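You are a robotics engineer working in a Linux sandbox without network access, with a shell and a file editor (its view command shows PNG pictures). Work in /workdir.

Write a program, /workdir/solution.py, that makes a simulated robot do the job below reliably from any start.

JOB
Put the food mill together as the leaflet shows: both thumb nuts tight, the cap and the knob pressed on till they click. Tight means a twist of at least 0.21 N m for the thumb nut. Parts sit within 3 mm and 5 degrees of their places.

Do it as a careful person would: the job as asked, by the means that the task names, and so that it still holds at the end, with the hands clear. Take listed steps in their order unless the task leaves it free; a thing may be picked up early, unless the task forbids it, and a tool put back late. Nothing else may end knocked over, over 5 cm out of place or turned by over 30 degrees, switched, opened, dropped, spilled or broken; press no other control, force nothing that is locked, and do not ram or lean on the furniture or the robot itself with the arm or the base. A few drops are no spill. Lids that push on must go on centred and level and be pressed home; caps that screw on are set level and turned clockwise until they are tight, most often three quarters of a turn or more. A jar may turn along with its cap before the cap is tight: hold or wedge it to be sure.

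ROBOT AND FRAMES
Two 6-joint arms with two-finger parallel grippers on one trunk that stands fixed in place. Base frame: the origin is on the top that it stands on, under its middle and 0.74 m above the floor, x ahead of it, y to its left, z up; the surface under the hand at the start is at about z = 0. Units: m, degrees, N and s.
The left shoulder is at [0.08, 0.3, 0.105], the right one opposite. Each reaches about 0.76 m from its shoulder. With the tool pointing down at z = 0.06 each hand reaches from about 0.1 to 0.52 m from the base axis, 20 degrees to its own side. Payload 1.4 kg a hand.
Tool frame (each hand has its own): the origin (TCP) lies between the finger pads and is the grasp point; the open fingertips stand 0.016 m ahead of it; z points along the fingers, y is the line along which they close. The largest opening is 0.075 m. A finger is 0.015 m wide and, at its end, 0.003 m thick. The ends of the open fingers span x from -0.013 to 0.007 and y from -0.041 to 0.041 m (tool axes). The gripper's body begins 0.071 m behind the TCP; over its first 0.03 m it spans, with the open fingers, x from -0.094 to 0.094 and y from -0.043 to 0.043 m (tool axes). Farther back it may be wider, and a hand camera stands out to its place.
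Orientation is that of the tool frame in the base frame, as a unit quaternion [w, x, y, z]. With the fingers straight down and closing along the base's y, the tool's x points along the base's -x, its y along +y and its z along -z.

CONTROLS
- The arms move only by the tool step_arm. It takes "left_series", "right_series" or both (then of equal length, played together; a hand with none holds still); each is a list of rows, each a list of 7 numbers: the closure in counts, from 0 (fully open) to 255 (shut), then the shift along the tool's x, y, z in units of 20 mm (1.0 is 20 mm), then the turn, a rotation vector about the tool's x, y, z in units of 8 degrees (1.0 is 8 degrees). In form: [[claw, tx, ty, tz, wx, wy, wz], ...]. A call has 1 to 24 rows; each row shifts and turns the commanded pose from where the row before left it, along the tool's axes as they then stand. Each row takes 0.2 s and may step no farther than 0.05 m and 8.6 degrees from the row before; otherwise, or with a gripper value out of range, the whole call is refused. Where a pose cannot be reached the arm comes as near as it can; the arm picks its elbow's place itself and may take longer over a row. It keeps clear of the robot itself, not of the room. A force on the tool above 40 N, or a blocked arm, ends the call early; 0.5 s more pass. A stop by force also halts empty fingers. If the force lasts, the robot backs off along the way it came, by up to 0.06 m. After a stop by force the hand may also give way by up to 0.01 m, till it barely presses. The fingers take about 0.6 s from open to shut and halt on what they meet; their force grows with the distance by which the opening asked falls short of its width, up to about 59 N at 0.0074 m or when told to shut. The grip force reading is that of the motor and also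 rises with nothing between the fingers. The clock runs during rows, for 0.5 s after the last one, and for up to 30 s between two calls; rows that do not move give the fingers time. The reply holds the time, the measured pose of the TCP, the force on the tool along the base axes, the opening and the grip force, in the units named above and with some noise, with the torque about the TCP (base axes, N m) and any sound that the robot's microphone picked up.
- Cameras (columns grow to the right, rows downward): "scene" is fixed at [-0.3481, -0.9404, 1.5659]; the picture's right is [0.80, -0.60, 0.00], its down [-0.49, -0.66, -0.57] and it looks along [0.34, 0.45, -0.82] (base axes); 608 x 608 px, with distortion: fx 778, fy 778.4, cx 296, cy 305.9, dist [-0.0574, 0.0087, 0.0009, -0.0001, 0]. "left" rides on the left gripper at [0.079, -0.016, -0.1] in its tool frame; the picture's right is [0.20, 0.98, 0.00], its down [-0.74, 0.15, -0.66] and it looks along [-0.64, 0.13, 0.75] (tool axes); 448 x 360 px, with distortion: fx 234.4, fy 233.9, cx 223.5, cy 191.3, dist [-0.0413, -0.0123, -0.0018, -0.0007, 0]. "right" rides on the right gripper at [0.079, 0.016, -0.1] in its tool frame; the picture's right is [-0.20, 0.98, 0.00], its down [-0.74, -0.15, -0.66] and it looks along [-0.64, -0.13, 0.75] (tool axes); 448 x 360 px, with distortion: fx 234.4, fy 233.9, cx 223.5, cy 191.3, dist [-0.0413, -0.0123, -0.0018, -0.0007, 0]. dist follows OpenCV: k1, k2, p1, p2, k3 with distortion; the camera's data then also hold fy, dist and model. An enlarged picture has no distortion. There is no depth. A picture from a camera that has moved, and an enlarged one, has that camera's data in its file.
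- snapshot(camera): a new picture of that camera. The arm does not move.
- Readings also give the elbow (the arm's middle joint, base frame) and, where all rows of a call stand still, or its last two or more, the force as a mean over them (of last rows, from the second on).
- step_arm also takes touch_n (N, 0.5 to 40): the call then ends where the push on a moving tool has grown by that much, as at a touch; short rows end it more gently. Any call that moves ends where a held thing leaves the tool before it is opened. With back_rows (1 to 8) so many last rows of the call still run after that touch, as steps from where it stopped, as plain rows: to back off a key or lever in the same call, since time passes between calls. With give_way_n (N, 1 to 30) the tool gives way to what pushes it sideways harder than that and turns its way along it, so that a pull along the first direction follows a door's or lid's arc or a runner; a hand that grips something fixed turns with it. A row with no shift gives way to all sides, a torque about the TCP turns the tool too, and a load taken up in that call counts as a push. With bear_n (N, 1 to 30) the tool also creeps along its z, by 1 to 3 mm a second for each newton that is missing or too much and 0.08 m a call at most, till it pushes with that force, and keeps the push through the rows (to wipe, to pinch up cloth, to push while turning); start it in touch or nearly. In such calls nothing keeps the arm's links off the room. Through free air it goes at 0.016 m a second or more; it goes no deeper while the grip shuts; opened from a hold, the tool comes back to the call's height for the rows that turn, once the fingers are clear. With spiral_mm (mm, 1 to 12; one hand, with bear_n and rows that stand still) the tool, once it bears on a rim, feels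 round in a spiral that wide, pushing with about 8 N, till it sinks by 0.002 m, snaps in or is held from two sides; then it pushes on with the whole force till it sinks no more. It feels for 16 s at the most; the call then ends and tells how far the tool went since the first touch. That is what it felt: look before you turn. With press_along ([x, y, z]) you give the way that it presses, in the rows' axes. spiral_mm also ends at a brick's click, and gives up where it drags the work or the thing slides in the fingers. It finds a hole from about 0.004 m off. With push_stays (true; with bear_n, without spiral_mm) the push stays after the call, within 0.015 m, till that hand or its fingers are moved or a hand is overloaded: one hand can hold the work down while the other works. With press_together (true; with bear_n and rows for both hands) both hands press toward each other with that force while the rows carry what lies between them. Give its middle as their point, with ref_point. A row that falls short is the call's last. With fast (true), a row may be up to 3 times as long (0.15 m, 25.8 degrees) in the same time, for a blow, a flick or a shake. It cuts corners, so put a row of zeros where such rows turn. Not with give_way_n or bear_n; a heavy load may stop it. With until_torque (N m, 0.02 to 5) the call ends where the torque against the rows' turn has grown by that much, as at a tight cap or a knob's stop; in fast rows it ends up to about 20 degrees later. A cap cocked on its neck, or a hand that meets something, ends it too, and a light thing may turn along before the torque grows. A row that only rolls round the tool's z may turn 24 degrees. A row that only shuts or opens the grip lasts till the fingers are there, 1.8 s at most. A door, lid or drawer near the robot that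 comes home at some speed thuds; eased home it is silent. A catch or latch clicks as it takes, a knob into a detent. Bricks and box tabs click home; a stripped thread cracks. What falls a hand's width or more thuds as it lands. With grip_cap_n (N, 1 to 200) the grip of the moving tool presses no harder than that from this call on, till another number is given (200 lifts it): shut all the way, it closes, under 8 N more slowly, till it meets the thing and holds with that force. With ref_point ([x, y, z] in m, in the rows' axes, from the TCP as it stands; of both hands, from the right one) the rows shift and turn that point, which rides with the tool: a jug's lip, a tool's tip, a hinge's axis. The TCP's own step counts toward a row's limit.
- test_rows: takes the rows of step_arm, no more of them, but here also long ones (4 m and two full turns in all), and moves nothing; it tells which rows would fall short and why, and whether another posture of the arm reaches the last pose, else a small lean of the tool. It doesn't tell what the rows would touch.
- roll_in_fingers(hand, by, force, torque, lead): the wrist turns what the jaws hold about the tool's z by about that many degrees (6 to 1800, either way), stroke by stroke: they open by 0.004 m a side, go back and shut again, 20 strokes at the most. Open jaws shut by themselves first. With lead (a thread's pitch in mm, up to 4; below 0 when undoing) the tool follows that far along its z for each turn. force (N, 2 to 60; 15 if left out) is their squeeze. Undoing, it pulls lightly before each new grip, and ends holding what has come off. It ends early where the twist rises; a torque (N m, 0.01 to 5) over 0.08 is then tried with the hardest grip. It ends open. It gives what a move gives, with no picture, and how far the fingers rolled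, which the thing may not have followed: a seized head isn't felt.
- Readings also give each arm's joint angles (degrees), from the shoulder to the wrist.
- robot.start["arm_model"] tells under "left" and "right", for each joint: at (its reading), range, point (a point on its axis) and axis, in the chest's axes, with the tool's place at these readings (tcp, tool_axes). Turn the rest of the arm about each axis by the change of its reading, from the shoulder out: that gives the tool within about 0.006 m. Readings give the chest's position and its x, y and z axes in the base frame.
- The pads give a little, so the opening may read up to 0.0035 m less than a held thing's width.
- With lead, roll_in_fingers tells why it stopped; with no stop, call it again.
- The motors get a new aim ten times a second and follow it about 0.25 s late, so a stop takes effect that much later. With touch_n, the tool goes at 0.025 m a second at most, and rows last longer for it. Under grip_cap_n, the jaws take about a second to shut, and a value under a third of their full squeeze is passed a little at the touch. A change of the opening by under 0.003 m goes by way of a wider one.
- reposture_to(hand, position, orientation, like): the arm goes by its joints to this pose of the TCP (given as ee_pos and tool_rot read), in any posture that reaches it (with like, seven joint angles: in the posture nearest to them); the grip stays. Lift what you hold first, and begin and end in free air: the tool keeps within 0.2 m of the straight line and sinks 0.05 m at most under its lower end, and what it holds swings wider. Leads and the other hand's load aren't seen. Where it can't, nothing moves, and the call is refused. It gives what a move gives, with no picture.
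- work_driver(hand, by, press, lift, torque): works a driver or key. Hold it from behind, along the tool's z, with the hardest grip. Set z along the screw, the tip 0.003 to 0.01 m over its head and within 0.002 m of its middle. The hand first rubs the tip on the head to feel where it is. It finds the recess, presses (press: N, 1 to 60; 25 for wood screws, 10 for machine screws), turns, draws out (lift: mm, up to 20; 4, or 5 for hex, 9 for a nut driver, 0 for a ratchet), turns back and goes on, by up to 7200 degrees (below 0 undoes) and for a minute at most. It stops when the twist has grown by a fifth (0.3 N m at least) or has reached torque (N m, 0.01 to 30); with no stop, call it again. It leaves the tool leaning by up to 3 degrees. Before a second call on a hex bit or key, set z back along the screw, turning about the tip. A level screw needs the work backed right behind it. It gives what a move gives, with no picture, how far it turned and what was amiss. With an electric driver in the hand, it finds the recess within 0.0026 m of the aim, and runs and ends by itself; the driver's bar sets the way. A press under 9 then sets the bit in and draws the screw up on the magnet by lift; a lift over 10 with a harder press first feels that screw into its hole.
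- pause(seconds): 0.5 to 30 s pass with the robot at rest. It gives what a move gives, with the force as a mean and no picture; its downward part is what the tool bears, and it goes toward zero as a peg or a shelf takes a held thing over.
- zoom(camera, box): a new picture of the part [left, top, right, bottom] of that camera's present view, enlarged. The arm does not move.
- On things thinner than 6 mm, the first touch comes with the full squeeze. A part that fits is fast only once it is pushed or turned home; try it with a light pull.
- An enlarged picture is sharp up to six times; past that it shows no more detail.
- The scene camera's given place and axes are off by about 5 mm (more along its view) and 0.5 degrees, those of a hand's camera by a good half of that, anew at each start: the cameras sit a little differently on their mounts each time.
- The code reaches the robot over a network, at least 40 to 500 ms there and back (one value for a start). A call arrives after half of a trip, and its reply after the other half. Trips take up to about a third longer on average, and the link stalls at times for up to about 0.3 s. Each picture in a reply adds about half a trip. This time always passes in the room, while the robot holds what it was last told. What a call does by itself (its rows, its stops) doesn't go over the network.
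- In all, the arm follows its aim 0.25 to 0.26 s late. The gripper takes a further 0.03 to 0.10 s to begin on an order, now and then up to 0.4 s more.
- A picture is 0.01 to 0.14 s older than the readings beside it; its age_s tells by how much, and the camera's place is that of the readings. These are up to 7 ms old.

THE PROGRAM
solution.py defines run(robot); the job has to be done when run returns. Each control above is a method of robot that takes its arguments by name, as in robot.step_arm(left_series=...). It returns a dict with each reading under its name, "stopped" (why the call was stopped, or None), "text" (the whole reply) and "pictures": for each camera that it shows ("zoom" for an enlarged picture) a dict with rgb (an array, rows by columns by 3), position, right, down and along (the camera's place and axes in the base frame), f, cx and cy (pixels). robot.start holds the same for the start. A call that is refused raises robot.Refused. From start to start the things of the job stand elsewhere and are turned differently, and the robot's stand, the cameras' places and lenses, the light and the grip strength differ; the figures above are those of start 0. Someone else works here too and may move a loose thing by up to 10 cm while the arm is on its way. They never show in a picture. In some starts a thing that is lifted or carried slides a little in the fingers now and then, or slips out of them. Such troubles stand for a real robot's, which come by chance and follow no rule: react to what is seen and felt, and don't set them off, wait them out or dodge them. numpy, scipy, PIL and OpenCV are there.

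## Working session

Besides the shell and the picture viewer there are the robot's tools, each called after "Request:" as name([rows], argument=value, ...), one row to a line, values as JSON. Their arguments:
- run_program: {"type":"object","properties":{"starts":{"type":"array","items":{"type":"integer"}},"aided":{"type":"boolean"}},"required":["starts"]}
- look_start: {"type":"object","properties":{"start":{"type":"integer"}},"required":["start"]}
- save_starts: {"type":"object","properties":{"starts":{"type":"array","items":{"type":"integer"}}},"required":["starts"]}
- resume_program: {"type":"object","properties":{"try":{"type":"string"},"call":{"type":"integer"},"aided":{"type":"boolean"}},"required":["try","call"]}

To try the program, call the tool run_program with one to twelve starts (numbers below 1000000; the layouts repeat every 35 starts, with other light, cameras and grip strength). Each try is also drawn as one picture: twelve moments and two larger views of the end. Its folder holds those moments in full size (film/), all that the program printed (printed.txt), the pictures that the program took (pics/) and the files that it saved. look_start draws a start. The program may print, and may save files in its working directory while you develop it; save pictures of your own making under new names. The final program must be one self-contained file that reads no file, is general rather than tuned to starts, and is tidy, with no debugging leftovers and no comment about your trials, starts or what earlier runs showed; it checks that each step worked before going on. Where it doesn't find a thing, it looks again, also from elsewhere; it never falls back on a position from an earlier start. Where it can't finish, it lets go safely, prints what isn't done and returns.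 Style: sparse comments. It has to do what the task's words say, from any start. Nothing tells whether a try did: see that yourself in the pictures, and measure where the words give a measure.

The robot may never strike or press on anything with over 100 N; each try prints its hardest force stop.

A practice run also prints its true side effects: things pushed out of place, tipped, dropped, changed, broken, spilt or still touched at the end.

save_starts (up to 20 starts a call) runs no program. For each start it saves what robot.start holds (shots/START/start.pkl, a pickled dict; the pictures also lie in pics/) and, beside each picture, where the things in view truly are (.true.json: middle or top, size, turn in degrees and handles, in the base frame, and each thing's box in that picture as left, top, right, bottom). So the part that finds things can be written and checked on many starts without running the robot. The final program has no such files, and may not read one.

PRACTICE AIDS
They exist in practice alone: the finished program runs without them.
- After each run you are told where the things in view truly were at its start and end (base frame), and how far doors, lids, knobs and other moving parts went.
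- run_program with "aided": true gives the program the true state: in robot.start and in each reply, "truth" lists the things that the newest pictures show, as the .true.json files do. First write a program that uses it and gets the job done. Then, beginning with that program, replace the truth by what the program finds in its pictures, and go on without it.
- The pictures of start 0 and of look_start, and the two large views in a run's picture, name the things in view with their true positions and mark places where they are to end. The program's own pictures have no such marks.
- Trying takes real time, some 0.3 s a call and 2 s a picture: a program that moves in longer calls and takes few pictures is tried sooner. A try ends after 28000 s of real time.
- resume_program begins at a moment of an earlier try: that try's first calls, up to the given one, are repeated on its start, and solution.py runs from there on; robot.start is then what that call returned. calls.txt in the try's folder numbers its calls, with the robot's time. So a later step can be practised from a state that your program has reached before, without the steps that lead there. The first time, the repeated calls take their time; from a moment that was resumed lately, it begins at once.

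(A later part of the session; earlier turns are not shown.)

View /tmp/a.png

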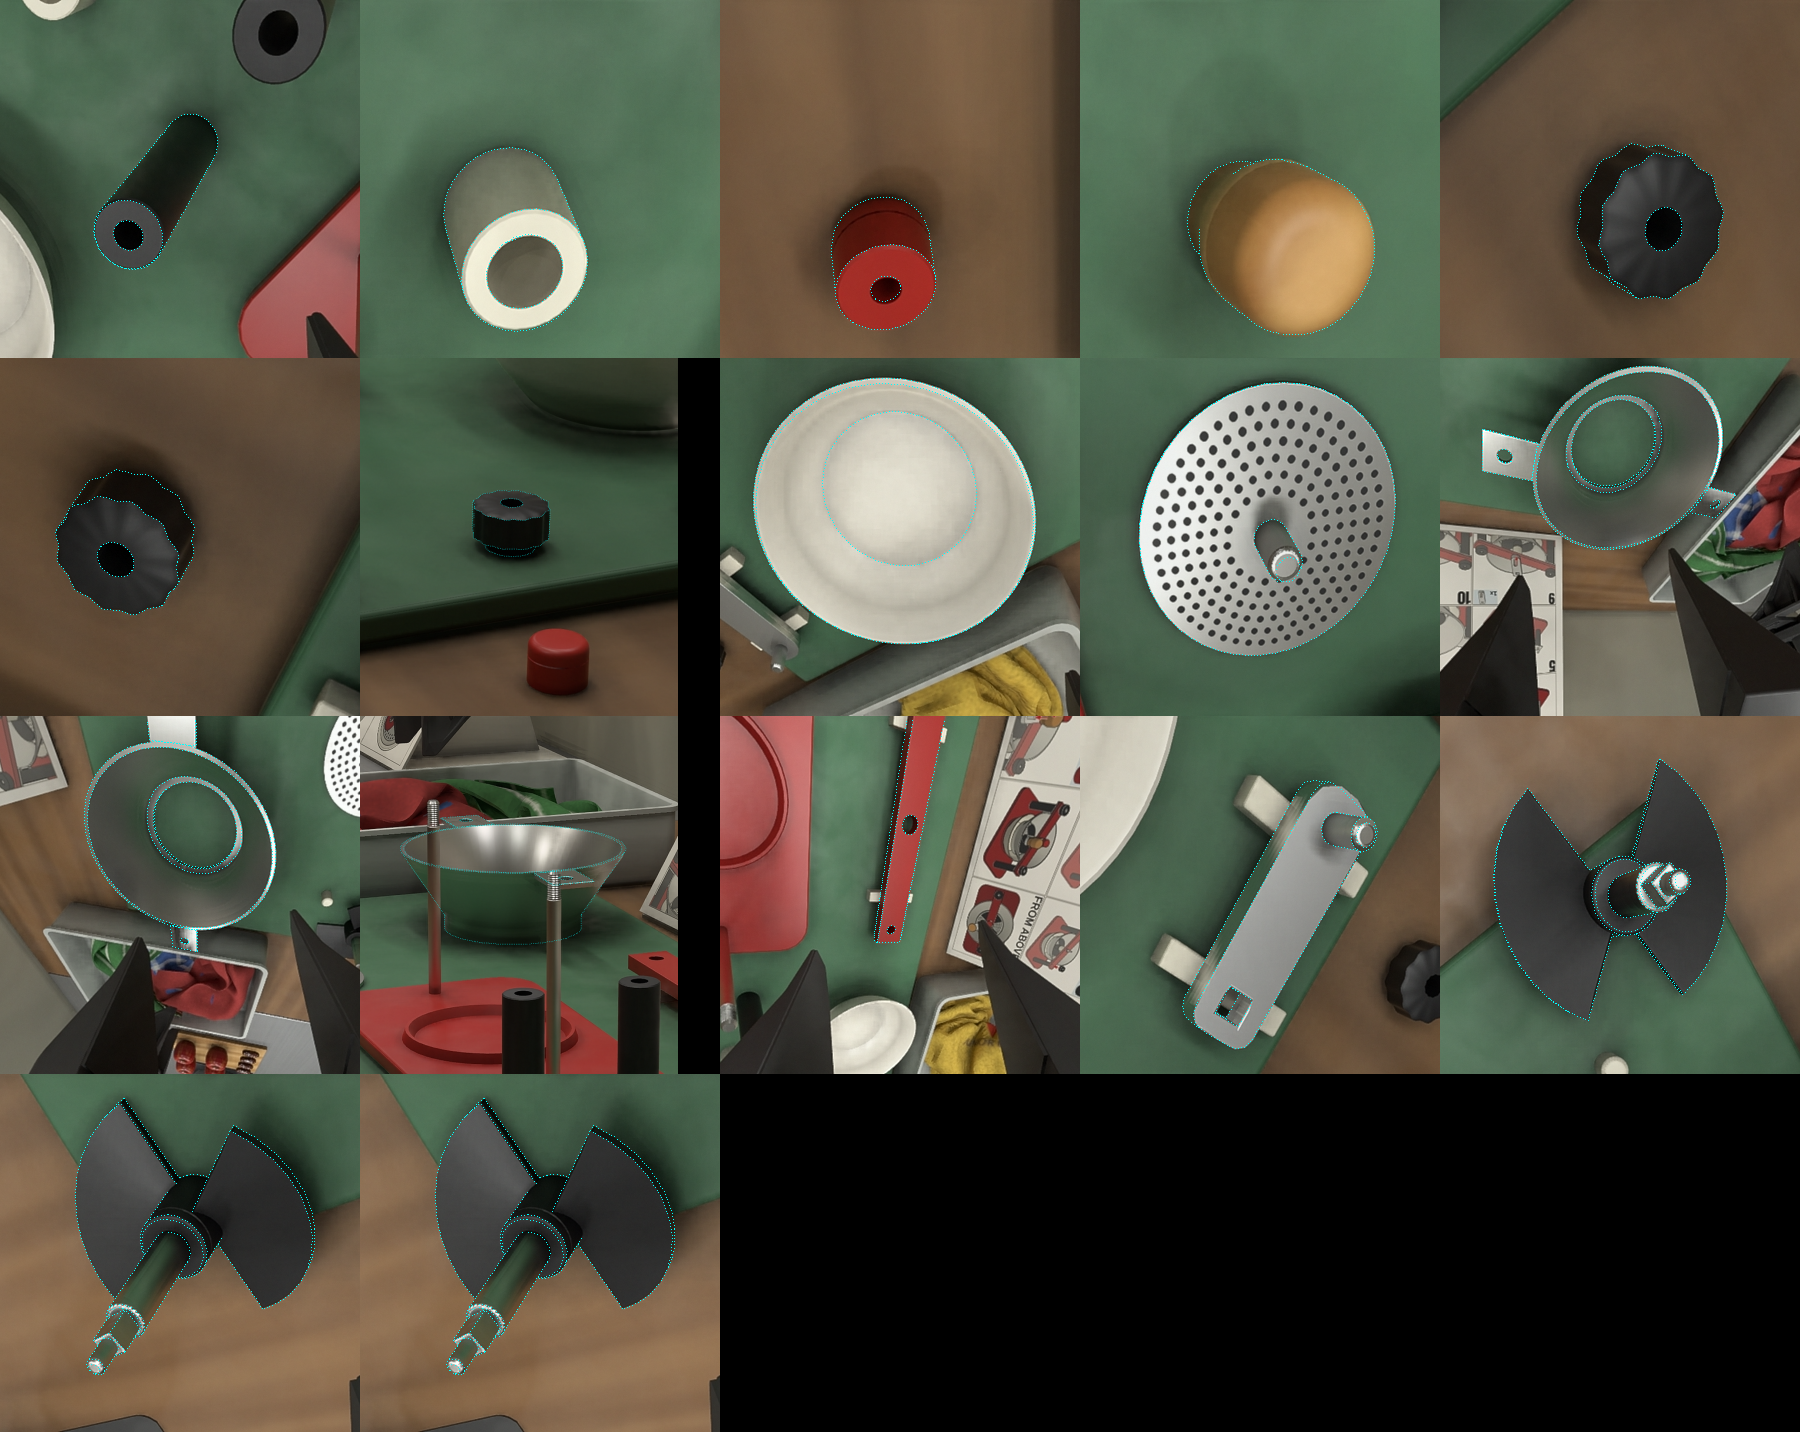

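```bash
cd /workdir; ls; ls dev runs; wc -l dev/*.py solution.py
```

```text
dev
mont.py
pics
runs
shots
solution.py
start0
t1.py
t2.py
tab.py
dev:
__pycache__
ba.py
close.pkl
ex.py
fitshape.py
kin.py
lg.py
par.pkl
shapes.py
vis.py

runs:
002_start0
003_start0
004_start0
004_start1
004_start14
004_start4
005_start3
005_start4
006_start3
   42 dev/ba.py
   40 dev/ex.py
   30 dev/fitshape.py
   51 dev/kin.py
    7 dev/lg.py
   52 dev/shapes.py
  145 dev/vis.py
   24 solution.py
  391 total
```

```bash
cd /workdir; cat dev/kin.py dev/ex.py dev/lg.py
```

```text
import numpy as np
from scipy.spatial.transform import Rotation as Rot
D=np.pi/180
SIDE={'left':1.0,'right':-1.0}
LO=np.array([-148,-88,2,-88,-88,-118.])*D
HI=np.array([148,118,175,88,88,118.])*D
FLIP=np.diag([-1.,1,-1])
def rx(a): c,s=np.cos(a),np.sin(a); return np.array([[1,0,0],[0,c,-s],[0,s,c]])
def ry(a): c,s=np.cos(a),np.sin(a); return np.array([[c,0,s],[0,1,0],[-s,0,c]])
def rz(a): c,s=np.cos(a),np.sin(a); return np.array([[c,-s,0],[s,c,0],[0,0,1]])
def rv(v): return Rot.from_rotvec(v).as_matrix()
def lg(R): return Rot.from_matrix(R).as_rotvec()
def T_(R=None,p=None):
    T=np.eye(4)
    if R is not None: T[:3,:3]=R
    if p is not None: T[:3,3]=p
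    return T
def inv(T): return T_(T[:3,:3].T,-T[:3,:3].T@T[:3,3])
def unit(v): v=np.asarray(v,float); return v/np.linalg.norm(v)
def q_of(h,j):
    s=-SIDE[h]; return np.array([s*j[0],j[1],j[3],j[4],s*(j[5]-90),s*j[6]])*D
def j_of(h,q):
    s=-SIDE[h]; q=np.asarray(q)/D; return [s*q[0],q[1],0,q[2],q[3],s*q[4]+90,s*q[5]]
def chain(h,q):
    p=np.array([0.06,0.3*SIDE[h],0.105]); P=[p]; A=[np.array([0,0,1.])]
    R=rz(q[0]); p=p+R@[0.02,0,0]; P.append(p); A.append(R[:,1])
    R=R@ry(q[1]); p=p+R@[0,0,0.264]; P.append(p); A.append(R[:,1])
    R=R@ry(q[2]-np.pi/2); p=p+R@[0.245,0,0.06]; P.append(p); A.append(R[:,1])
    R=R@ry(q[3]-np.pi/2); p=p+R@[0,0,-0.074]; P.append(p); A.append(-R[:,0])
    R=R@rx(-q[4]); P.append(p); A.append(-R[:,2])
    R=R@rz(-q[5]); p=p+R@[-0.044,0,-0.1663]
    return T_(R@FLIP,p),np.array(P),np.array(A)
def fk(h,q): return chain(h,q)[0]
def ik(h,T):
    R=T[:3,:3]; W=T[:3,3]-R@[0.044,0,0.1663]-[0.06,0.3*SIDE[h],0.105]
    a1=np.arctan2(W[1],W[0]); M=rz(-a1)@R@FLIP
    a5=np.arcsin(np.clip(M[1,2],-1,1)); pit=np.arctan2(M[0,2],M[2,2]); a6=np.arctan2(-M[1,0],M[1,1])
    u=np.hypot(W[0],W[1])-0.02+0.074*np.sin(pit); v=W[2]+0.074*np.cos(pit)
    L=np.hypot(0.245,0.06); c=(u*u+v*v-0.264**2-L*L)/(2*0.264*L)
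    if abs(c)>1: return None
    e=np.arccos(c); a2=np.arctan2(u,v)-np.arctan2(L*np.sin(e),0.264+L*np.cos(e)); a3=e+np.arctan2(0.06,0.245)
    return np.array([a1,a2,a3,pit+np.pi-a2-a3,a5,a6])
def margin(q): return -1 if q is None else min((q-LO).min(),(HI-q).min())
def pose_of(r,h):
    w,x,y,z=r[h+'_tool_rot']; return T_(Rot.from_quat([x,y,z,w]).as_matrix(),r[h+'_ee_pos'])
def quat(R): x,y,z,w=Rot.from_matrix(R).as_quat(); return [w,x,y,z]
def cam_of(p):
    R=np.c_[p['right'],p['down'],p['along']]; u,_,v=np.linalg.svd(R); return T_(u@v,p['position'])
def tool(h,p,tilt=0,roll=0,side=0):
    az=np.arctan2(p[1]-0.3*SIDE[h],p[0]-0.06)
    return T_(rz(az)@ry(-tilt*D)@rx(-side*D)@rz(-roll*D)@FLIP,p)
import sys; sys.path.insert(0,'/workdir/dev')
from kin import *
import pickle,time,os
CAM={h:T_(np.c_[[0.203*SIDE[h],0.9792,0],[-0.739,0.153*SIDE[h],-0.656],[-0.6425,0.133*SIDE[h],0.7546]],[0.079,-0.016*SIDE[h],-0.1]) for h in SIDE}
_print=print
def print(*a):
    with open('log.txt','a') as f: _print(*a,file=f)
class Ex:
    def __init__(s,robot): s.r=robot; s.last=robot.start; s.log=[]; s.t0=time.time()
    def rec(s,r,h,tag):
        d={k:v for k,v in r.items() if k not in('pictures','text','truth')}; d['tag']=tag; d['hand']=h; d['truth']=r.get('truth')
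        d['read']={k:v for k,v in s.last.items() if k not in('pictures','text','truth','arm_model')}
        d['pic']=[{k:v for k,v in p.items() if k!='rgb'} for p in r['pictures'].values()][0]
        s.log.append(d)
    def rep(s,h,T,tag=''):
        q=ik(h,T)
        try: s.last=s.r.reposture_to(hand=h,position=list(map(float,T[:3,3])),orientation=list(map(float,quat(T[:3,:3]))),like=list(map(float,j_of(h,q))))
        except s.r.Refused as e: print('refused',e); return False
        M=pose_of(s.last,h); s.cmd=T
        print(tag,s.last['time_s'],round(time.time()-s.t0,1),'err',np.round((M[:3,3]-T[:3,3])*1000,1),np.round(lg(M[:3,:3]@T[:3,:3].T)/D,1),np.round((q_of(h,s.last[h+'_joint angles'])-q)/D,1),s.last[h+'_ft_force'],s.last['stopped'])
        return True
    def rows(s,h,T,claw=0,step=0.03,**kw):
        M=pose_of(s.last,h); d=inv(M)@T; w=lg(d[:3,:3]); n=int(max(np.ceil(np.linalg.norm(d[:3,3])/step),np.ceil(np.linalg.norm(w)/(8*D)),1))
        rows=[[claw,*map(float,rv(-w*k/n)@d[:3,3]/n/0.02),*map(float,w/n/(8*D))] for k in range(n)]
        s.last=s.r.step_arm(**{h+'_series':rows},**kw); return s.last
    def snap(s,h,tag=''): r=s.r.snapshot(camera=h); s.rec(r,h,tag); return r['pictures'][h]
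    def zoom(s,h,box,tag=''): r=s.r.zoom(camera=h,box=[int(b) for b in box]); s.rec(r,h,tag); return r['pictures']['zoom']
    def zoom_at(s,h,P,rad,tag=''):
        C=pose_of(s.last,h)@CAM[h]; c=(inv(C)@[*P,1])[:3]; u=223.5+234.4*c[0]/c[2]; v=191.3+234*c[1]/c[2]; w=max(234*rad/c[2],30)
        u=np.clip(u,1.25*w,448-1.25*w); v=np.clip(v,w,360-w)
        return s.zoom(h,[u-1.25*w,v-w,u+1.25*w,v+w],tag)
    def scene_at(s,P,rad,tag=''):
        p=s.r.start['pictures']['scene']; c=(inv(cam_of(p))@[*P,1])[:3]; u=p['cx']+p['f']*c[0]/c[2]; v=p['cy']+p['f']*c[1]/c[2]; w=max(p['f']*rad/c[2],50)
        u=np.clip(u,w,608-w); v=np.clip(v,w,608-w)
        return s.zoom('scene',[u-w,v-w,u+w,v+w],tag)
    def save(s): pickle.dump(s.log,open('log.pkl','wb'))
def view(h,P,dist,tilt,roll,side=0,px=(224,100)):
    ray=unit([(px[0]-223.5)/234,(px[1]-191.3)/234,1]); off=(CAM[h]@[*(ray*dist),1])[:3]; p=np.array(P,float)
    for k in range(6): R=tool(h,p,tilt,roll,side)[:3,:3]; p=0.5*p+0.5*(P-R@off)
    return T_(R,P-R@off)
import pickle,glob,json,numpy as np
def load(run):
    L=pickle.load(open(f'/workdir/runs/{run}/log.pkl','rb'))
    F=sorted(f for f in glob.glob(f'/workdir/runs/{run}/pics/*.png') if not f.split('/')[-1].startswith('000'))
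    assert len(L)==len(F),(len(L),len(F))
    for d,f in zip(L,F): d['file']=f
    return L
```

```bash
cd /workdir; cat dev/vis.py dev/shapes.py dev/ba.py
```

```text
import numpy as np, cv2
from kin import *
cv2.setNumThreads(1)

class Mesh:
    def __init__(s,*solids):
        V=[];F=[];n=0
        for v,f in solids: V.append(np.asarray(v,float)/1000); F.append(np.asarray(f)+n); n+=len(v)
        s.V=np.vstack(V); s.F=F=np.vstack(F); a,b,c=(s.V[F[:,k]] for k in range(3))
        N=np.cross(b-a,c-a); A=np.linalg.norm(N,axis=1); ok=A>1e-13
        s.F=F=F[ok]; s.N=N[ok]/A[ok,None]; s.off=(s.N*a[ok]).sum(1)
        E=np.sort(np.vstack([F[:,[0,1]],F[:,[1,2]],F[:,[2,0]]]),1); own=np.tile(np.arange(len(F)),3)
        o=np.lexsort(E.T); E=E[o]; own=own[o]; k=np.flatnonzero((E[1:]==E[:-1]).all(1))
        s.E=E[k]; s.EF=np.c_[own[k],own[k+1]]
        s.sharp=(s.N[s.EF[:,0]]*s.N[s.EF[:,1]]).sum(1)<np.cos(38*D)
        s.mid=(s.V.min(0)+s.V.max(0))/2; s.rad=np.linalg.norm(s.V-s.mid,axis=1).max()

def loft(rings,closed=False):
    m,n=len(rings),len(rings[0]); V=np.vstack(rings); i=np.arange(n); j=(i+1)%n; F=[]
    for k in range(m if closed else m-1):
        a,b=k*n,(k+1)%m*n; F+=[np.c_[a+i,a+j,b+j],np.c_[a+i,b+j,b+i]]
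    if not closed:
        V=np.vstack([V,np.mean(rings[0],0),np.mean(rings[-1],0)]); a=(m-1)*n
        F+=[np.c_[j,i,i*0+m*n],np.c_[a+i,a+j,i*0+m*n+1]]
    return V,np.vstack(F)
def ring(r,z,n=32,at=(0,0)):
    a=np.arange(n)*2*np.pi/n; r=r*(1+np.pi**2/(3*n*n))
    return np.c_[at[0]+r*np.cos(a),at[1]+r*np.sin(a),np.full(n,float(z))]
def lathe(prof,n=32,at=(0,0),closed=False): return loft([ring(r,z,n,at) for r,z in prof],closed)
def rect(a,b,z,at=(0,0),r=0,n=5):
    P=[]
    for k,(u,v) in enumerate([(1,1),(-1,1),(-1,-1),(1,-1)]):
        for t in (np.linspace(0,1,n+1) if r else [0]):
            w=(k+t)*np.pi/2; P.append([at[0]+u*(a-r)+r*np.cos(w),at[1]+v*(b-r)+r*np.sin(w),z])
    return np.array(P)
def slab(a,b,z0,z1,at=(0,0),r=0,n=5): return loft([rect(a,b,z0,at,r,n),rect(a,b,z1,at,r,n)])

class View:
    def __init__(s,p,C=None):
        img=np.asarray(p['rgb']); s.f=p['f']; s.c=np.array([p['cx'],p['cy']])
        if p.get('dist') is not None:
            K=np.array([[s.f,0,s.c[0]],[0,p['fy'],s.c[1]],[0,0,1]]); N=K.copy(); N[1,1]=s.f
            img=cv2.undistort(img,K,np.asarray(p['dist']),None,N)
        s.rgb=img; s.h,s.w=img.shape[:2]; s.C=cam_of(p) if C is None else C; s.hide=[]; s.maps={}
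    def pix(s,Pc): return s.c+s.f*Pc[...,:2]/np.maximum(Pc[...,2:],1e-3)
    def project(s,P): return s.pix(move(inv(s.C),P))
    def ray(s,u):
        u=(np.asarray(u,float)-s.c)/s.f; return np.concatenate([u,np.ones_like(u[...,:1])],-1)@s.C[:3,:3].T
    def on_plane(s,u,z):
        d=s.ray(u); return s.C[:3,3]+d*(z-s.C[2,3])/d[...,2:]
def move(T,P): return np.asarray(P)@T[:3,:3].T+T[:3,3]

def hidden(P,mesh,M,eps=0.0004):
    """Which camera-frame points P lie behind the mesh posed at M (camera frame)."""
    out=np.zeros(len(P),bool); c=move(M,mesh.mid); d=P/np.linalg.norm(P,axis=1)[:,None]
    near=np.flatnonzero(np.linalg.norm(np.cross(d,c),axis=1)<mesh.rad)
    if not len(near): return out
    eye=inv(M)[:3,3]; V=move(M,mesh.V)[mesh.F[mesh.N@eye-mesh.off>1e-6]]
    if not len(V): return out
    W=np.linalg.inv(V.transpose(0,2,1)).astype(np.float32); Q=(P[near]-eps*d[near]).T.astype(np.float32)
    a,b,c=W[:,0]@Q,W[:,1]@Q,W[:,2]@Q
    out[near]=((np.minimum(np.minimum(a,b),c)>=-1e-6)&(a+b+c>1)).any(0)
    return out

def contour(view,mesh,M,count=300,gap=3.0):
    eye=inv(M)[:3,3]; fr=(mesh.N@eye>mesh.off)[mesh.EF]; sil=fr[:,0]!=fr[:,1]
    k=np.flatnonzero(sil|(mesh.sharp&fr[:,0])); E=mesh.E[k]; Vc=move(M,mesh.V); a,b=Vc[E[:,0]],Vc[E[:,1]]
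    L=np.minimum(np.linalg.norm(view.pix(a)-view.pix(b),axis=1),600)*(np.maximum(a[:,2],b[:,2])>0.03)
    cum=np.cumsum(L); step=max(gap,cum[-1]/count); t=np.arange(step/2,cum[-1],step); e=np.searchsorted(cum,t)
    fr=(1-(cum[e]-t)/L[e])[:,None]; P=a[e]+fr*(b[e]-a[e]); u=view.pix(P)
    ok=(P[:,2]>0.03)&(u[:,0]>3)&(u[:,1]>3)&(u[:,0]<view.w-4)&(u[:,1]<view.h-4)
    ok[ok]=~hidden(P[ok],mesh,M)
    for m,Mo in view.hide:
        if ok.any(): ok[ok]=~hidden(P[ok],m,Mo,0.002)
    e,fr,P,u=e[ok],fr[ok],P[ok],u[ok]
    t=view.pix(P+1e-3*(b[e]-a[e]))-u; t/=np.linalg.norm(t,axis=1)[:,None]+1e-15
    return dict(E=E[e],fr=fr,X=move(inv(M),P),u=u,n=np.c_[t[:,1],-t[:,0]],sil=sil[k][e])

def edges(view,S,reach,keep=4,img=None,floor=2.5):
    """Colour steps along each sample's normal: offsets (px) and strengths."""
    img=view.rgb if img is None else img; u,n=S['u'],S['n']; t=np.c_[-n[:,1],n[:,0]]
    o=np.arange(-int(reach)-3,int(reach)+4,dtype=float); prof=0
    src=img.astype(np.float32)
    for w in (-1.3,0,1.3):
        g=(u[:,None]+w*t[:,None]+o[None,:,None]*n[:,None]).astype(np.float32)
        prof=prof+cv2.remap(src,g[...,0],g[...,1],cv2.INTER_LINEAR,borderMode=cv2.BORDER_REPLICATE).reshape(len(u),len(o),-1)/3
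    g=np.linalg.norm(2*(prof[:,3:-1]-prof[:,1:-3])+0.5*(prof[:,4:]-prof[:,:-4]),axis=2)/6; o=o[3:-3]
    l,m,r=g[:,:-2],g[:,1:-1],g[:,2:]; pk=np.where((m>=l)&(m>r)&(m>floor),m,0)
    k=np.argsort(-pk,1)[:,:keep]; i=np.arange(len(u))[:,None]
    off=o[k]+0.5*(l-r)[i,k]/np.minimum((l-2*m+r)[i,k],-1e-6); st=pk[i,k]
    S['off']=np.where(st>0,off,1e3); S['st']=st
    return S

def match(view,S,P,scale):
    """Residual to the likeliest edge of each sample, and its robust weight."""
    r=S['off']-((view.pix(P)-S['u'])*S['n']).sum(1)[:,None]
    w=np.minimum(S['st']/10,1)*np.sqrt(S['st']/(S['st'].max(1,keepdims=True)+1e-9))/(1+(r/scale)**2)**2
    k=w.argmax(1); i=np.arange(len(r)); return r[i,k],w[i,k]
def slope(view,S,P):
    n=S['n']; return view.f/P[:,2:]*np.c_[n,-(n*P[:,:2]).sum(1)/P[:,2]]

def nudge(T,x,c):
    R=rv(x[3:]); return T_(R@T[:3,:3],R@(T[:3,3]-c)+c+x[:3])
def fit(views,mesh,T,sig,reaches=(12,6,3),count=300,pivot=None,noise=1.0):
    """Pose of the mesh that best explains the edges; sig: prior spread (m, rad) in the world's axes."""
    T0=T; c=move(T,mesh.mid if pivot is None else pivot); x=np.zeros(6); info=np.diag(1/np.square(sig)) if np.ndim(sig)==1 else sig
    H=info; sc=0; n=0
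    for reach in reaches:
        SS=[(v,contour(v,mesh,inv(v.C)@T,count)) for v in views]; SS=[(v,edges(v,S,reach)) for v,S in SS if len(S['u'])]
        if not SS: return T,0.0,H,0
        for scale in np.maximum(np.array([0.7,0.5,0.35,0.25])*reach,0.9):
            H=info.copy(); g=-info@x; good=n=0
            for v,S in SS:
                W=move(T,S['X']); P=move(inv(v.C),W); r,w=match(v,S,P,scale); G=slope(v,S,P)@v.C[:3,:3].T
                J=np.c_[G,np.cross(W-c-x[:3],G)]; n+=len(r); good+=(np.minimum(3*w,1)*(abs(r)<1.5)).sum()
                w=w/(noise*scale)**2; H+=J.T@(J*w[:,None]); g+=J.T@(w*r)
            d=np.linalg.solve(H,g); x=np.r_[x[:3]+d[:3],lg(rv(d[3:])@rv(x[3:]))]; T=nudge(T0,x,c); sc=good/n
    return T,sc,H,n

def draw(view,items,scale=1):
    im=cv2.resize(view.rgb,None,fx=scale,fy=scale,interpolation=cv2.INTER_CUBIC)
    for mesh,T in items:
        S=contour(view,mesh,inv(view.C)@T,1500,3/scale)
        for u in np.round((S['u']+0.5)*scale-0.5).astype(int): im[u[1],u[0]]=(0,255,255)
    return im

def responses(view,k):
    """Edge strength for eight directions, on the picture shrunk k times."""
    if k not in view.maps:
        im=cv2.resize(cv2.GaussianBlur(view.rgb.astype(np.float32),(0,0),0.5*k+0.3),None,fx=1/k,fy=1/k,interpolation=cv2.INTER_LINEAR)
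        gx,gy=cv2.Sobel(im,-1,1,0,scale=1/8),cv2.Sobel(im,-1,0,1,scale=1/8)
        xx,xy,yy=(gx*gx).sum(2),(gx*gy).sum(2),(gy*gy).sum(2); g=np.sqrt(xx+yy); a=0.5*np.arctan2(2*xy,xx-yy)
        m=g/(g+3)*(g/(cv2.dilate(g,np.ones((3,3)))+1e-3))
        view.maps[k]=np.array([cv2.dilate((m*np.cos(a-b*np.pi/8)**6).astype(np.float32),cv2.getStructuringElement(cv2.MORPH_CROSS,(3,3))) for b in range(8)])
    return view.maps[k]
def slide(view,mesh,T,reach,k=2,count=160):
    """Shift the mesh across the view to where its outline meets most edges."""
    M=inv(view.C)@T; S=contour(view,mesh,M,count); R=responses(view,k); r=int(reach/k)+1
    if len(S['u'])<8: return T,0.0
    b=np.round(np.arctan2(S['n'][:,1],S['n'][:,0])/(np.pi/8)).astype(int)%8; u=np.round((S['u']+0.5)/k-0.5).astype(int)
    R=np.pad(R,((0,0),(r,r+1),(r,r+1))); acc=np.zeros((2*r+1,2*r+1),np.float32)
    for (x,y),i in zip(u,b): acc+=R[i,y:y+2*r+1,x:x+2*r+1]
    o=np.arange(-r,r+1)/r; acc=cv2.GaussianBlur(acc,(0,0),0.8)/len(u)*(1-0.08*(o[:,None]**2+o**2))
    y,x=np.unravel_index(acc.argmax(),acc.shape); c=move(M,mesh.mid); d=np.array([x-r,y-r,0])*k*c[2]/view.f
    return T_(p=view.C[:3,:3]@d)@T,float(acc.max())
from vis import *
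def rig(p):
    f=lambda d,z: rect(p['fa']-d,p['fb']-d,z,r=p['fr']-d)
    return Mesh(slab(p['ma'],p['mb'],0,p['mz'],(p['mx'],0)),loft([f(0,16),f(0,p['fz'])]),
      lathe([(p['ro'],p['fz']),(p['ro2'],p['rz']),(p['ri2'],p['rz']),(p['ri'],p['fz']),(p['ri']+1,p['fz']-5)],48,closed=True),
      *[lathe([(p['rr'],p['fz']),(p['rr'],p['ch']),(p['rt'],p['top'])],16,(0,s*p['sp'])) for s in (-1,1)],
      slab(p['ba'],p['bb'],26,36,(p['bx'],0)))
RIG=dict(mz=15.5,ma=153,mb=408,mx=65,fa=69.5,fb=124.5,fz=28,fr=24,ro=52.5,ro2=50.5,ri2=48.5,ri=46.5,rz=33,rr=3.9,ch=152,rt=2.9,top=154,sp=102,ba=14,bb=117,bx=155)
def tube(p): return Mesh(lathe([(p['ri'],0),(p['ro'],0),(p['ro'],p['h']-p['c']),(p['rc'],p['h']),(p['ri'],p['h'])],closed=True))
def bush(p): return tube(p)
def cap(p): return Mesh(lathe([(p['ri'],9),(p['ri'],0),(p['ro'],0),(p['ro'],p['z1']),(p['r2'],p['z2']),(p['r3'],p['z3']),(p['r4'],p['h'])]))
def knob(p): return Mesh(lathe([(4.3,15),(4.3,0),(p['r0'],0),(p['r0'],p['z0']),(p['r1'],p['z1']),(p['r2'],p['z2']),(p['r2'],p['z3']),(p['r4'],p['z4']),(p['r5'],p['z5']),(p['r6'],p['h'])]))
def lobes(r,a,z):
    t=np.arange(48)*np.pi/24; return np.c_[(r+a*np.cos(12*t))*np.cos(t),(r+a*np.cos(12*t))*np.sin(t),np.full(48,float(z))]
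def nut(p): return Mesh(loft([lobes(p['ri'],0,0),lobes(p['rc'],0,0),lobes(p['rc'],0,p['zc']),lobes(p['ro'],p['a'],p['zc']),lobes(p['ro'],p['a'],p['zt']),lobes(p['ri'],0,p['h'])],True))
def bowl(p): return Mesh(lathe([(p['r0'],0),(p['r1'],p['z1']),(p['r2'],p['z2']),(p['ro'],p['zo']),(p['ri'],p['h']),(p['r2']-3,p['z2']),(p['r1']-3,p['z1']+1),(p['rb'],4)],48))
def sieve(p): return Mesh(lathe([(p['r'],0),(p['r'],p['t'])],48),lathe([(p['rp'],p['t']),(p['rp'],p['zc']),(p['rt'],p['h'])],16))
def plate(a,b,r,z0,z1,at,rad=0):
    t=np.arange(32)*np.pi/16; c,s=np.cos(t),np.sin(t)
    sq=np.c_[c,s]/np.maximum(abs(c),abs(s))[:,None]; out=np.c_[np.where(sq[:,0]>0,a[1],-a[0])*sq[:,0]+at,b*sq[:,1]]
    Z=lambda P,z: np.c_[P[:,:2],np.full(32,float(z))]
    return loft([ring(r,z0,32,(at,0)),Z(out,z0),Z(out,z1),ring(r,z1,32,(at,0))],True)
def hopper(p):
    return Mesh(lathe([(p['ri'],0),(p['r0'],0),(p['r0'],p['z0']),(p['ro'],p['zo']),(p['rr'],p['h']),(p['r0']-p['w'],p['z0']),(p['r0']-p['w'],p['zl']),(p['ri'],p['zl'])],48,closed=True),
      plate((-21,p['e']-p['sp']),p['b'],p['rh'],p['e0'],p['e1'],p['sp']),plate((p['sp']-p['e'],21),p['b'],p['rh'],p['e0'],p['e1'],-p['sp']))
def bridge(p):
    return Mesh(slab(p['a'],p['b'],0,p['h']),*[lathe([(r,0),(r+.3,p['h']/2),(r,p['h']+0.01),(r-0.01,p['h']/2)],16,(x,0),True) for x,r in ((-p['sp'],p['r']),(0,p['rc']),(p['sp'],p['r']))])
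def crank(p):
    o=lambda z: rect((p['x1']+p['x0'])/2,p['b'],z,((p['x1']-p['x0'])/2,0),p['r'],3)
    q=lambda z,a: rect(a,a,z,(0,0),0.05,3)
    return Mesh(loft([q(0,p['s']),o(0),o(p['t']),q(p['t'],p['s'])],True),lathe([(p['rp'],p['t']),(p['rp'],p['zc']),(p['rt'],p['h'])],16,(p['L'],0)))
def blade(p,a0):
    S=[]
    for t in np.linspace(0,1,13):
        a=(a0+p['a0']+t*(p['a1']-p['a0']))*D; z=p['b0']+t*(p['b1']-p['b0']); c,s=np.cos(a),np.sin(a)
        S.append(np.array([[r*c,r*s,z+k] for r,k in ((9,0),(9,p['bt']),(p['R'],p['bt']),(p['R'],0))]))
    return loft(S)
def paddle(p):
    return Mesh(lathe([(p['rh'],0),(p['rh'],p['zh']-1),(p['rh']-1,p['zh'])],24),lathe([(p['rs'],p['zh']),(p['rs'],p['zs']-0.8),(p['rs']-0.8,p['zs'])],20),
        slab(p['s'],p['s'],p['zs'],p['zq']),lathe([(p['rp'],p['zq']),(p['rp'],p['h']-1),(p['rt'],p['h'])],16),blade(p,0),blade(p,180))
P0=dict(tube=dict(ri=4.7,ro=10.8,h=95,c=0.5,rc=10.3),bush=dict(ri=7,ro=11.8,h=27,c=0.5,rc=11.3),
 cap=dict(ri=3.3,ro=11,z1=13,r2=10.6,z2=15,r3=9.4,z3=16.4,r4=7,h=17),
 knob=dict(r0=11,z0=7,r1=14,z1=16,r2=15,z2=22,z3=34,r4=13.8,z4=38.5,r5=11,z5=41,r6=6,h=42),
 nut=dict(ri=4.3,rc=10,zc=5,ro=14.4,a=0.6,zt=17.5,h=18),
 bowl=dict(r0=44,r1=56,z1=12,r2=62,z2=26,ro=70,zo=45,ri=67.5,h=46,rb=42),
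 sieve=dict(r=47,t=2,rp=5,zc=21.5,rt=3.8,h=23),
 hopper=dict(ri=42,r0=50,z0=14,ro=82,zo=58,rr=80,h=59,w=2,zl=2,e=117,sp=102,b=15,rh=5,e0=56,e1=59),
 bridge=dict(a=117,b=14,h=10,sp=102,r=4.7,rc=7),
 crank=dict(x0=12,x1=73,b=12,r=8,s=5,t=11,rp=4,zc=30,rt=3,h=31,L=62),
 paddle=dict(rh=11,zh=26,rs=6,zs=64,s=4.3,zq=76,rp=3,rt=2.2,h=87,R=43,a0=0,a1=120,b0=2,b1=16,bt=2))
BUILD=dict(tube=tube,bush=bush,cap=cap,knob=knob,nut=nut,bowl=bowl,sieve=sieve,hopper=hopper,bridge=bridge,crank=crank,paddle=paddle)
NAME={'spacer tube':'tube','thrust bush':'bush','spindle cap':'cap','crank knob':'knob','thumb nut':'nut','catch bowl':'bowl','sieve disc':'sieve','mill hopper':'hopper','mill bridge':'bridge','mill crank':'crank','mill paddle':'paddle'}
import sys; sys.path.insert(0,'/workdir/dev')
from vis import *
from lg import *
from PIL import Image
np.set_printoptions(precision=3,suppress=True,linewidth=170)
def getview(d): 
    p=dict(d['pic']); p['rgb']=np.array(Image.open(d['file']).convert('RGB')); return View(p)
def tomask(v,S,mask):
    if mask is None: return S
    u=np.round(S['u']).astype(int); ok=~mask[u[:,1],u[:,0]]; return {k:a[ok] for k,a in S.items()}
def bundle(build,par,free,obs,reaches=(6,4,3,3),count=700,psig=3.0):
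    """obs: list of dict(v,T,sig,mask): T object pose (world), each free with prior sig"""
    par=dict(par); p0=np.array([par[k] for k in free],float); p=p0.copy()
    for o in obs: o.setdefault('T0',o['T']); o['x']=o.get('x',np.zeros(6))
    for reach in reaches:
        mesh=build(par); dV=[(build({**par,k:par[k]+0.01}).V-mesh.V)/0.01 for k in free]; dp=np.zeros(len(free))
        for o in obs:
            v=o['v']; o['S']=S=tomask(v,contour(v,mesh,inv(v.C)@o['T'],count),o.get('mask'))
            if len(S['u']): edges(v,S,reach)
            S['dX']=np.stack([d[S['E'][:,0]]*(1-S['fr'])+d[S['E'][:,1]]*S['fr'] for d in dV],-1) if free else np.zeros((len(S['u']),3,0))
        for scale in np.maximum(np.array([.6,.4,.25,.2])*reach,0.6):
            Hs=np.eye(len(free))/psig**2; gs=-(p+dp-p0)/psig**2; keep=[]; res=[]
            for o in obs:
                v,S,T=o['v'],o['S'],o['T']
                if not len(S['u']): continue
                c=o['c']; W=move(T,S['X']+S['dX']@dp); P=move(inv(v.C),W); r,w=match(v,S,P,scale); G=slope(v,S,P)@v.C[:3,:3].T
                J=np.c_[G,np.cross(W-c-o['x'][:3],G)]; Jp=np.einsum('ni,nik->nk',G@T[:3,:3],S['dX']); o['good']=np.mean(abs(r)<1); res.append(r[abs(r)<2]); w=w/scale**2
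                info=np.diag(1/np.square(o['sig'])); A=info+J.T@(J*w[:,None]); B=J.T@(Jp*w[:,None]); g=J.T@(w*r)-info@o['x']; Ai=np.linalg.inv(A); o['H']=A
                Hs+=Jp.T@(Jp*w[:,None])-B.T@Ai@B; gs+=Jp.T@(w*r)-B.T@Ai@g; keep.append((o,Ai,B,g))
            d=np.linalg.solve(Hs,gs) if free else np.zeros(0); dp+=d
            for o,Ai,B,g in keep:
                e=Ai@(g-B@d); x=o['x']; o['x']=np.r_[x[:3]+e[:3],lg(rv(e[3:])@rv(x[3:]))]; o['T']=nudge(o['T0'],o['x'],o['c'])
        p=p+dp; par.update(zip(free,p))
    if free: print({k:(round(float(a),2),round(float(b),2)) for k,a,b in zip(free,p,np.sqrt(np.diag(np.linalg.inv(Hs))))})
    print('mad',np.median(abs(np.concatenate(res))),'good',np.array([o.get('good',0) for o in obs]).round(2))
    return par
def rig(p):
    return Mesh(slab(p['ma'],p['mb'],0,16,(p['mx'],p['my'])),slab(p['fa'],p['fb'],16,p['fz'],r=p['fr']),
      lathe([(p['ro'],p['fz']),(p['ro'],p['rz']),(p['ri'],p['rz']),(p['ri'],p['fz']),(p['ri']+1,p['fz']-5)],48,closed=True),
      *[lathe([(p['rr'],p['fz']),(p['rr'],p['ch']),(p['rt'],p['top'])],16,(0,s*p['sp'])) for s in (-1,1)],
      slab(p['ba'],p['bb'],26,36,(p['bx'],0)))
RIG=dict(ma=155,mb=410,mx=65,my=0,fa=70,fb=125,fz=26,fr=22,ro=52,ri=48,rz=32,rr=4,ch=151,rt=3,top=154,sp=103,ba=14,bb=117,bx=155)
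```

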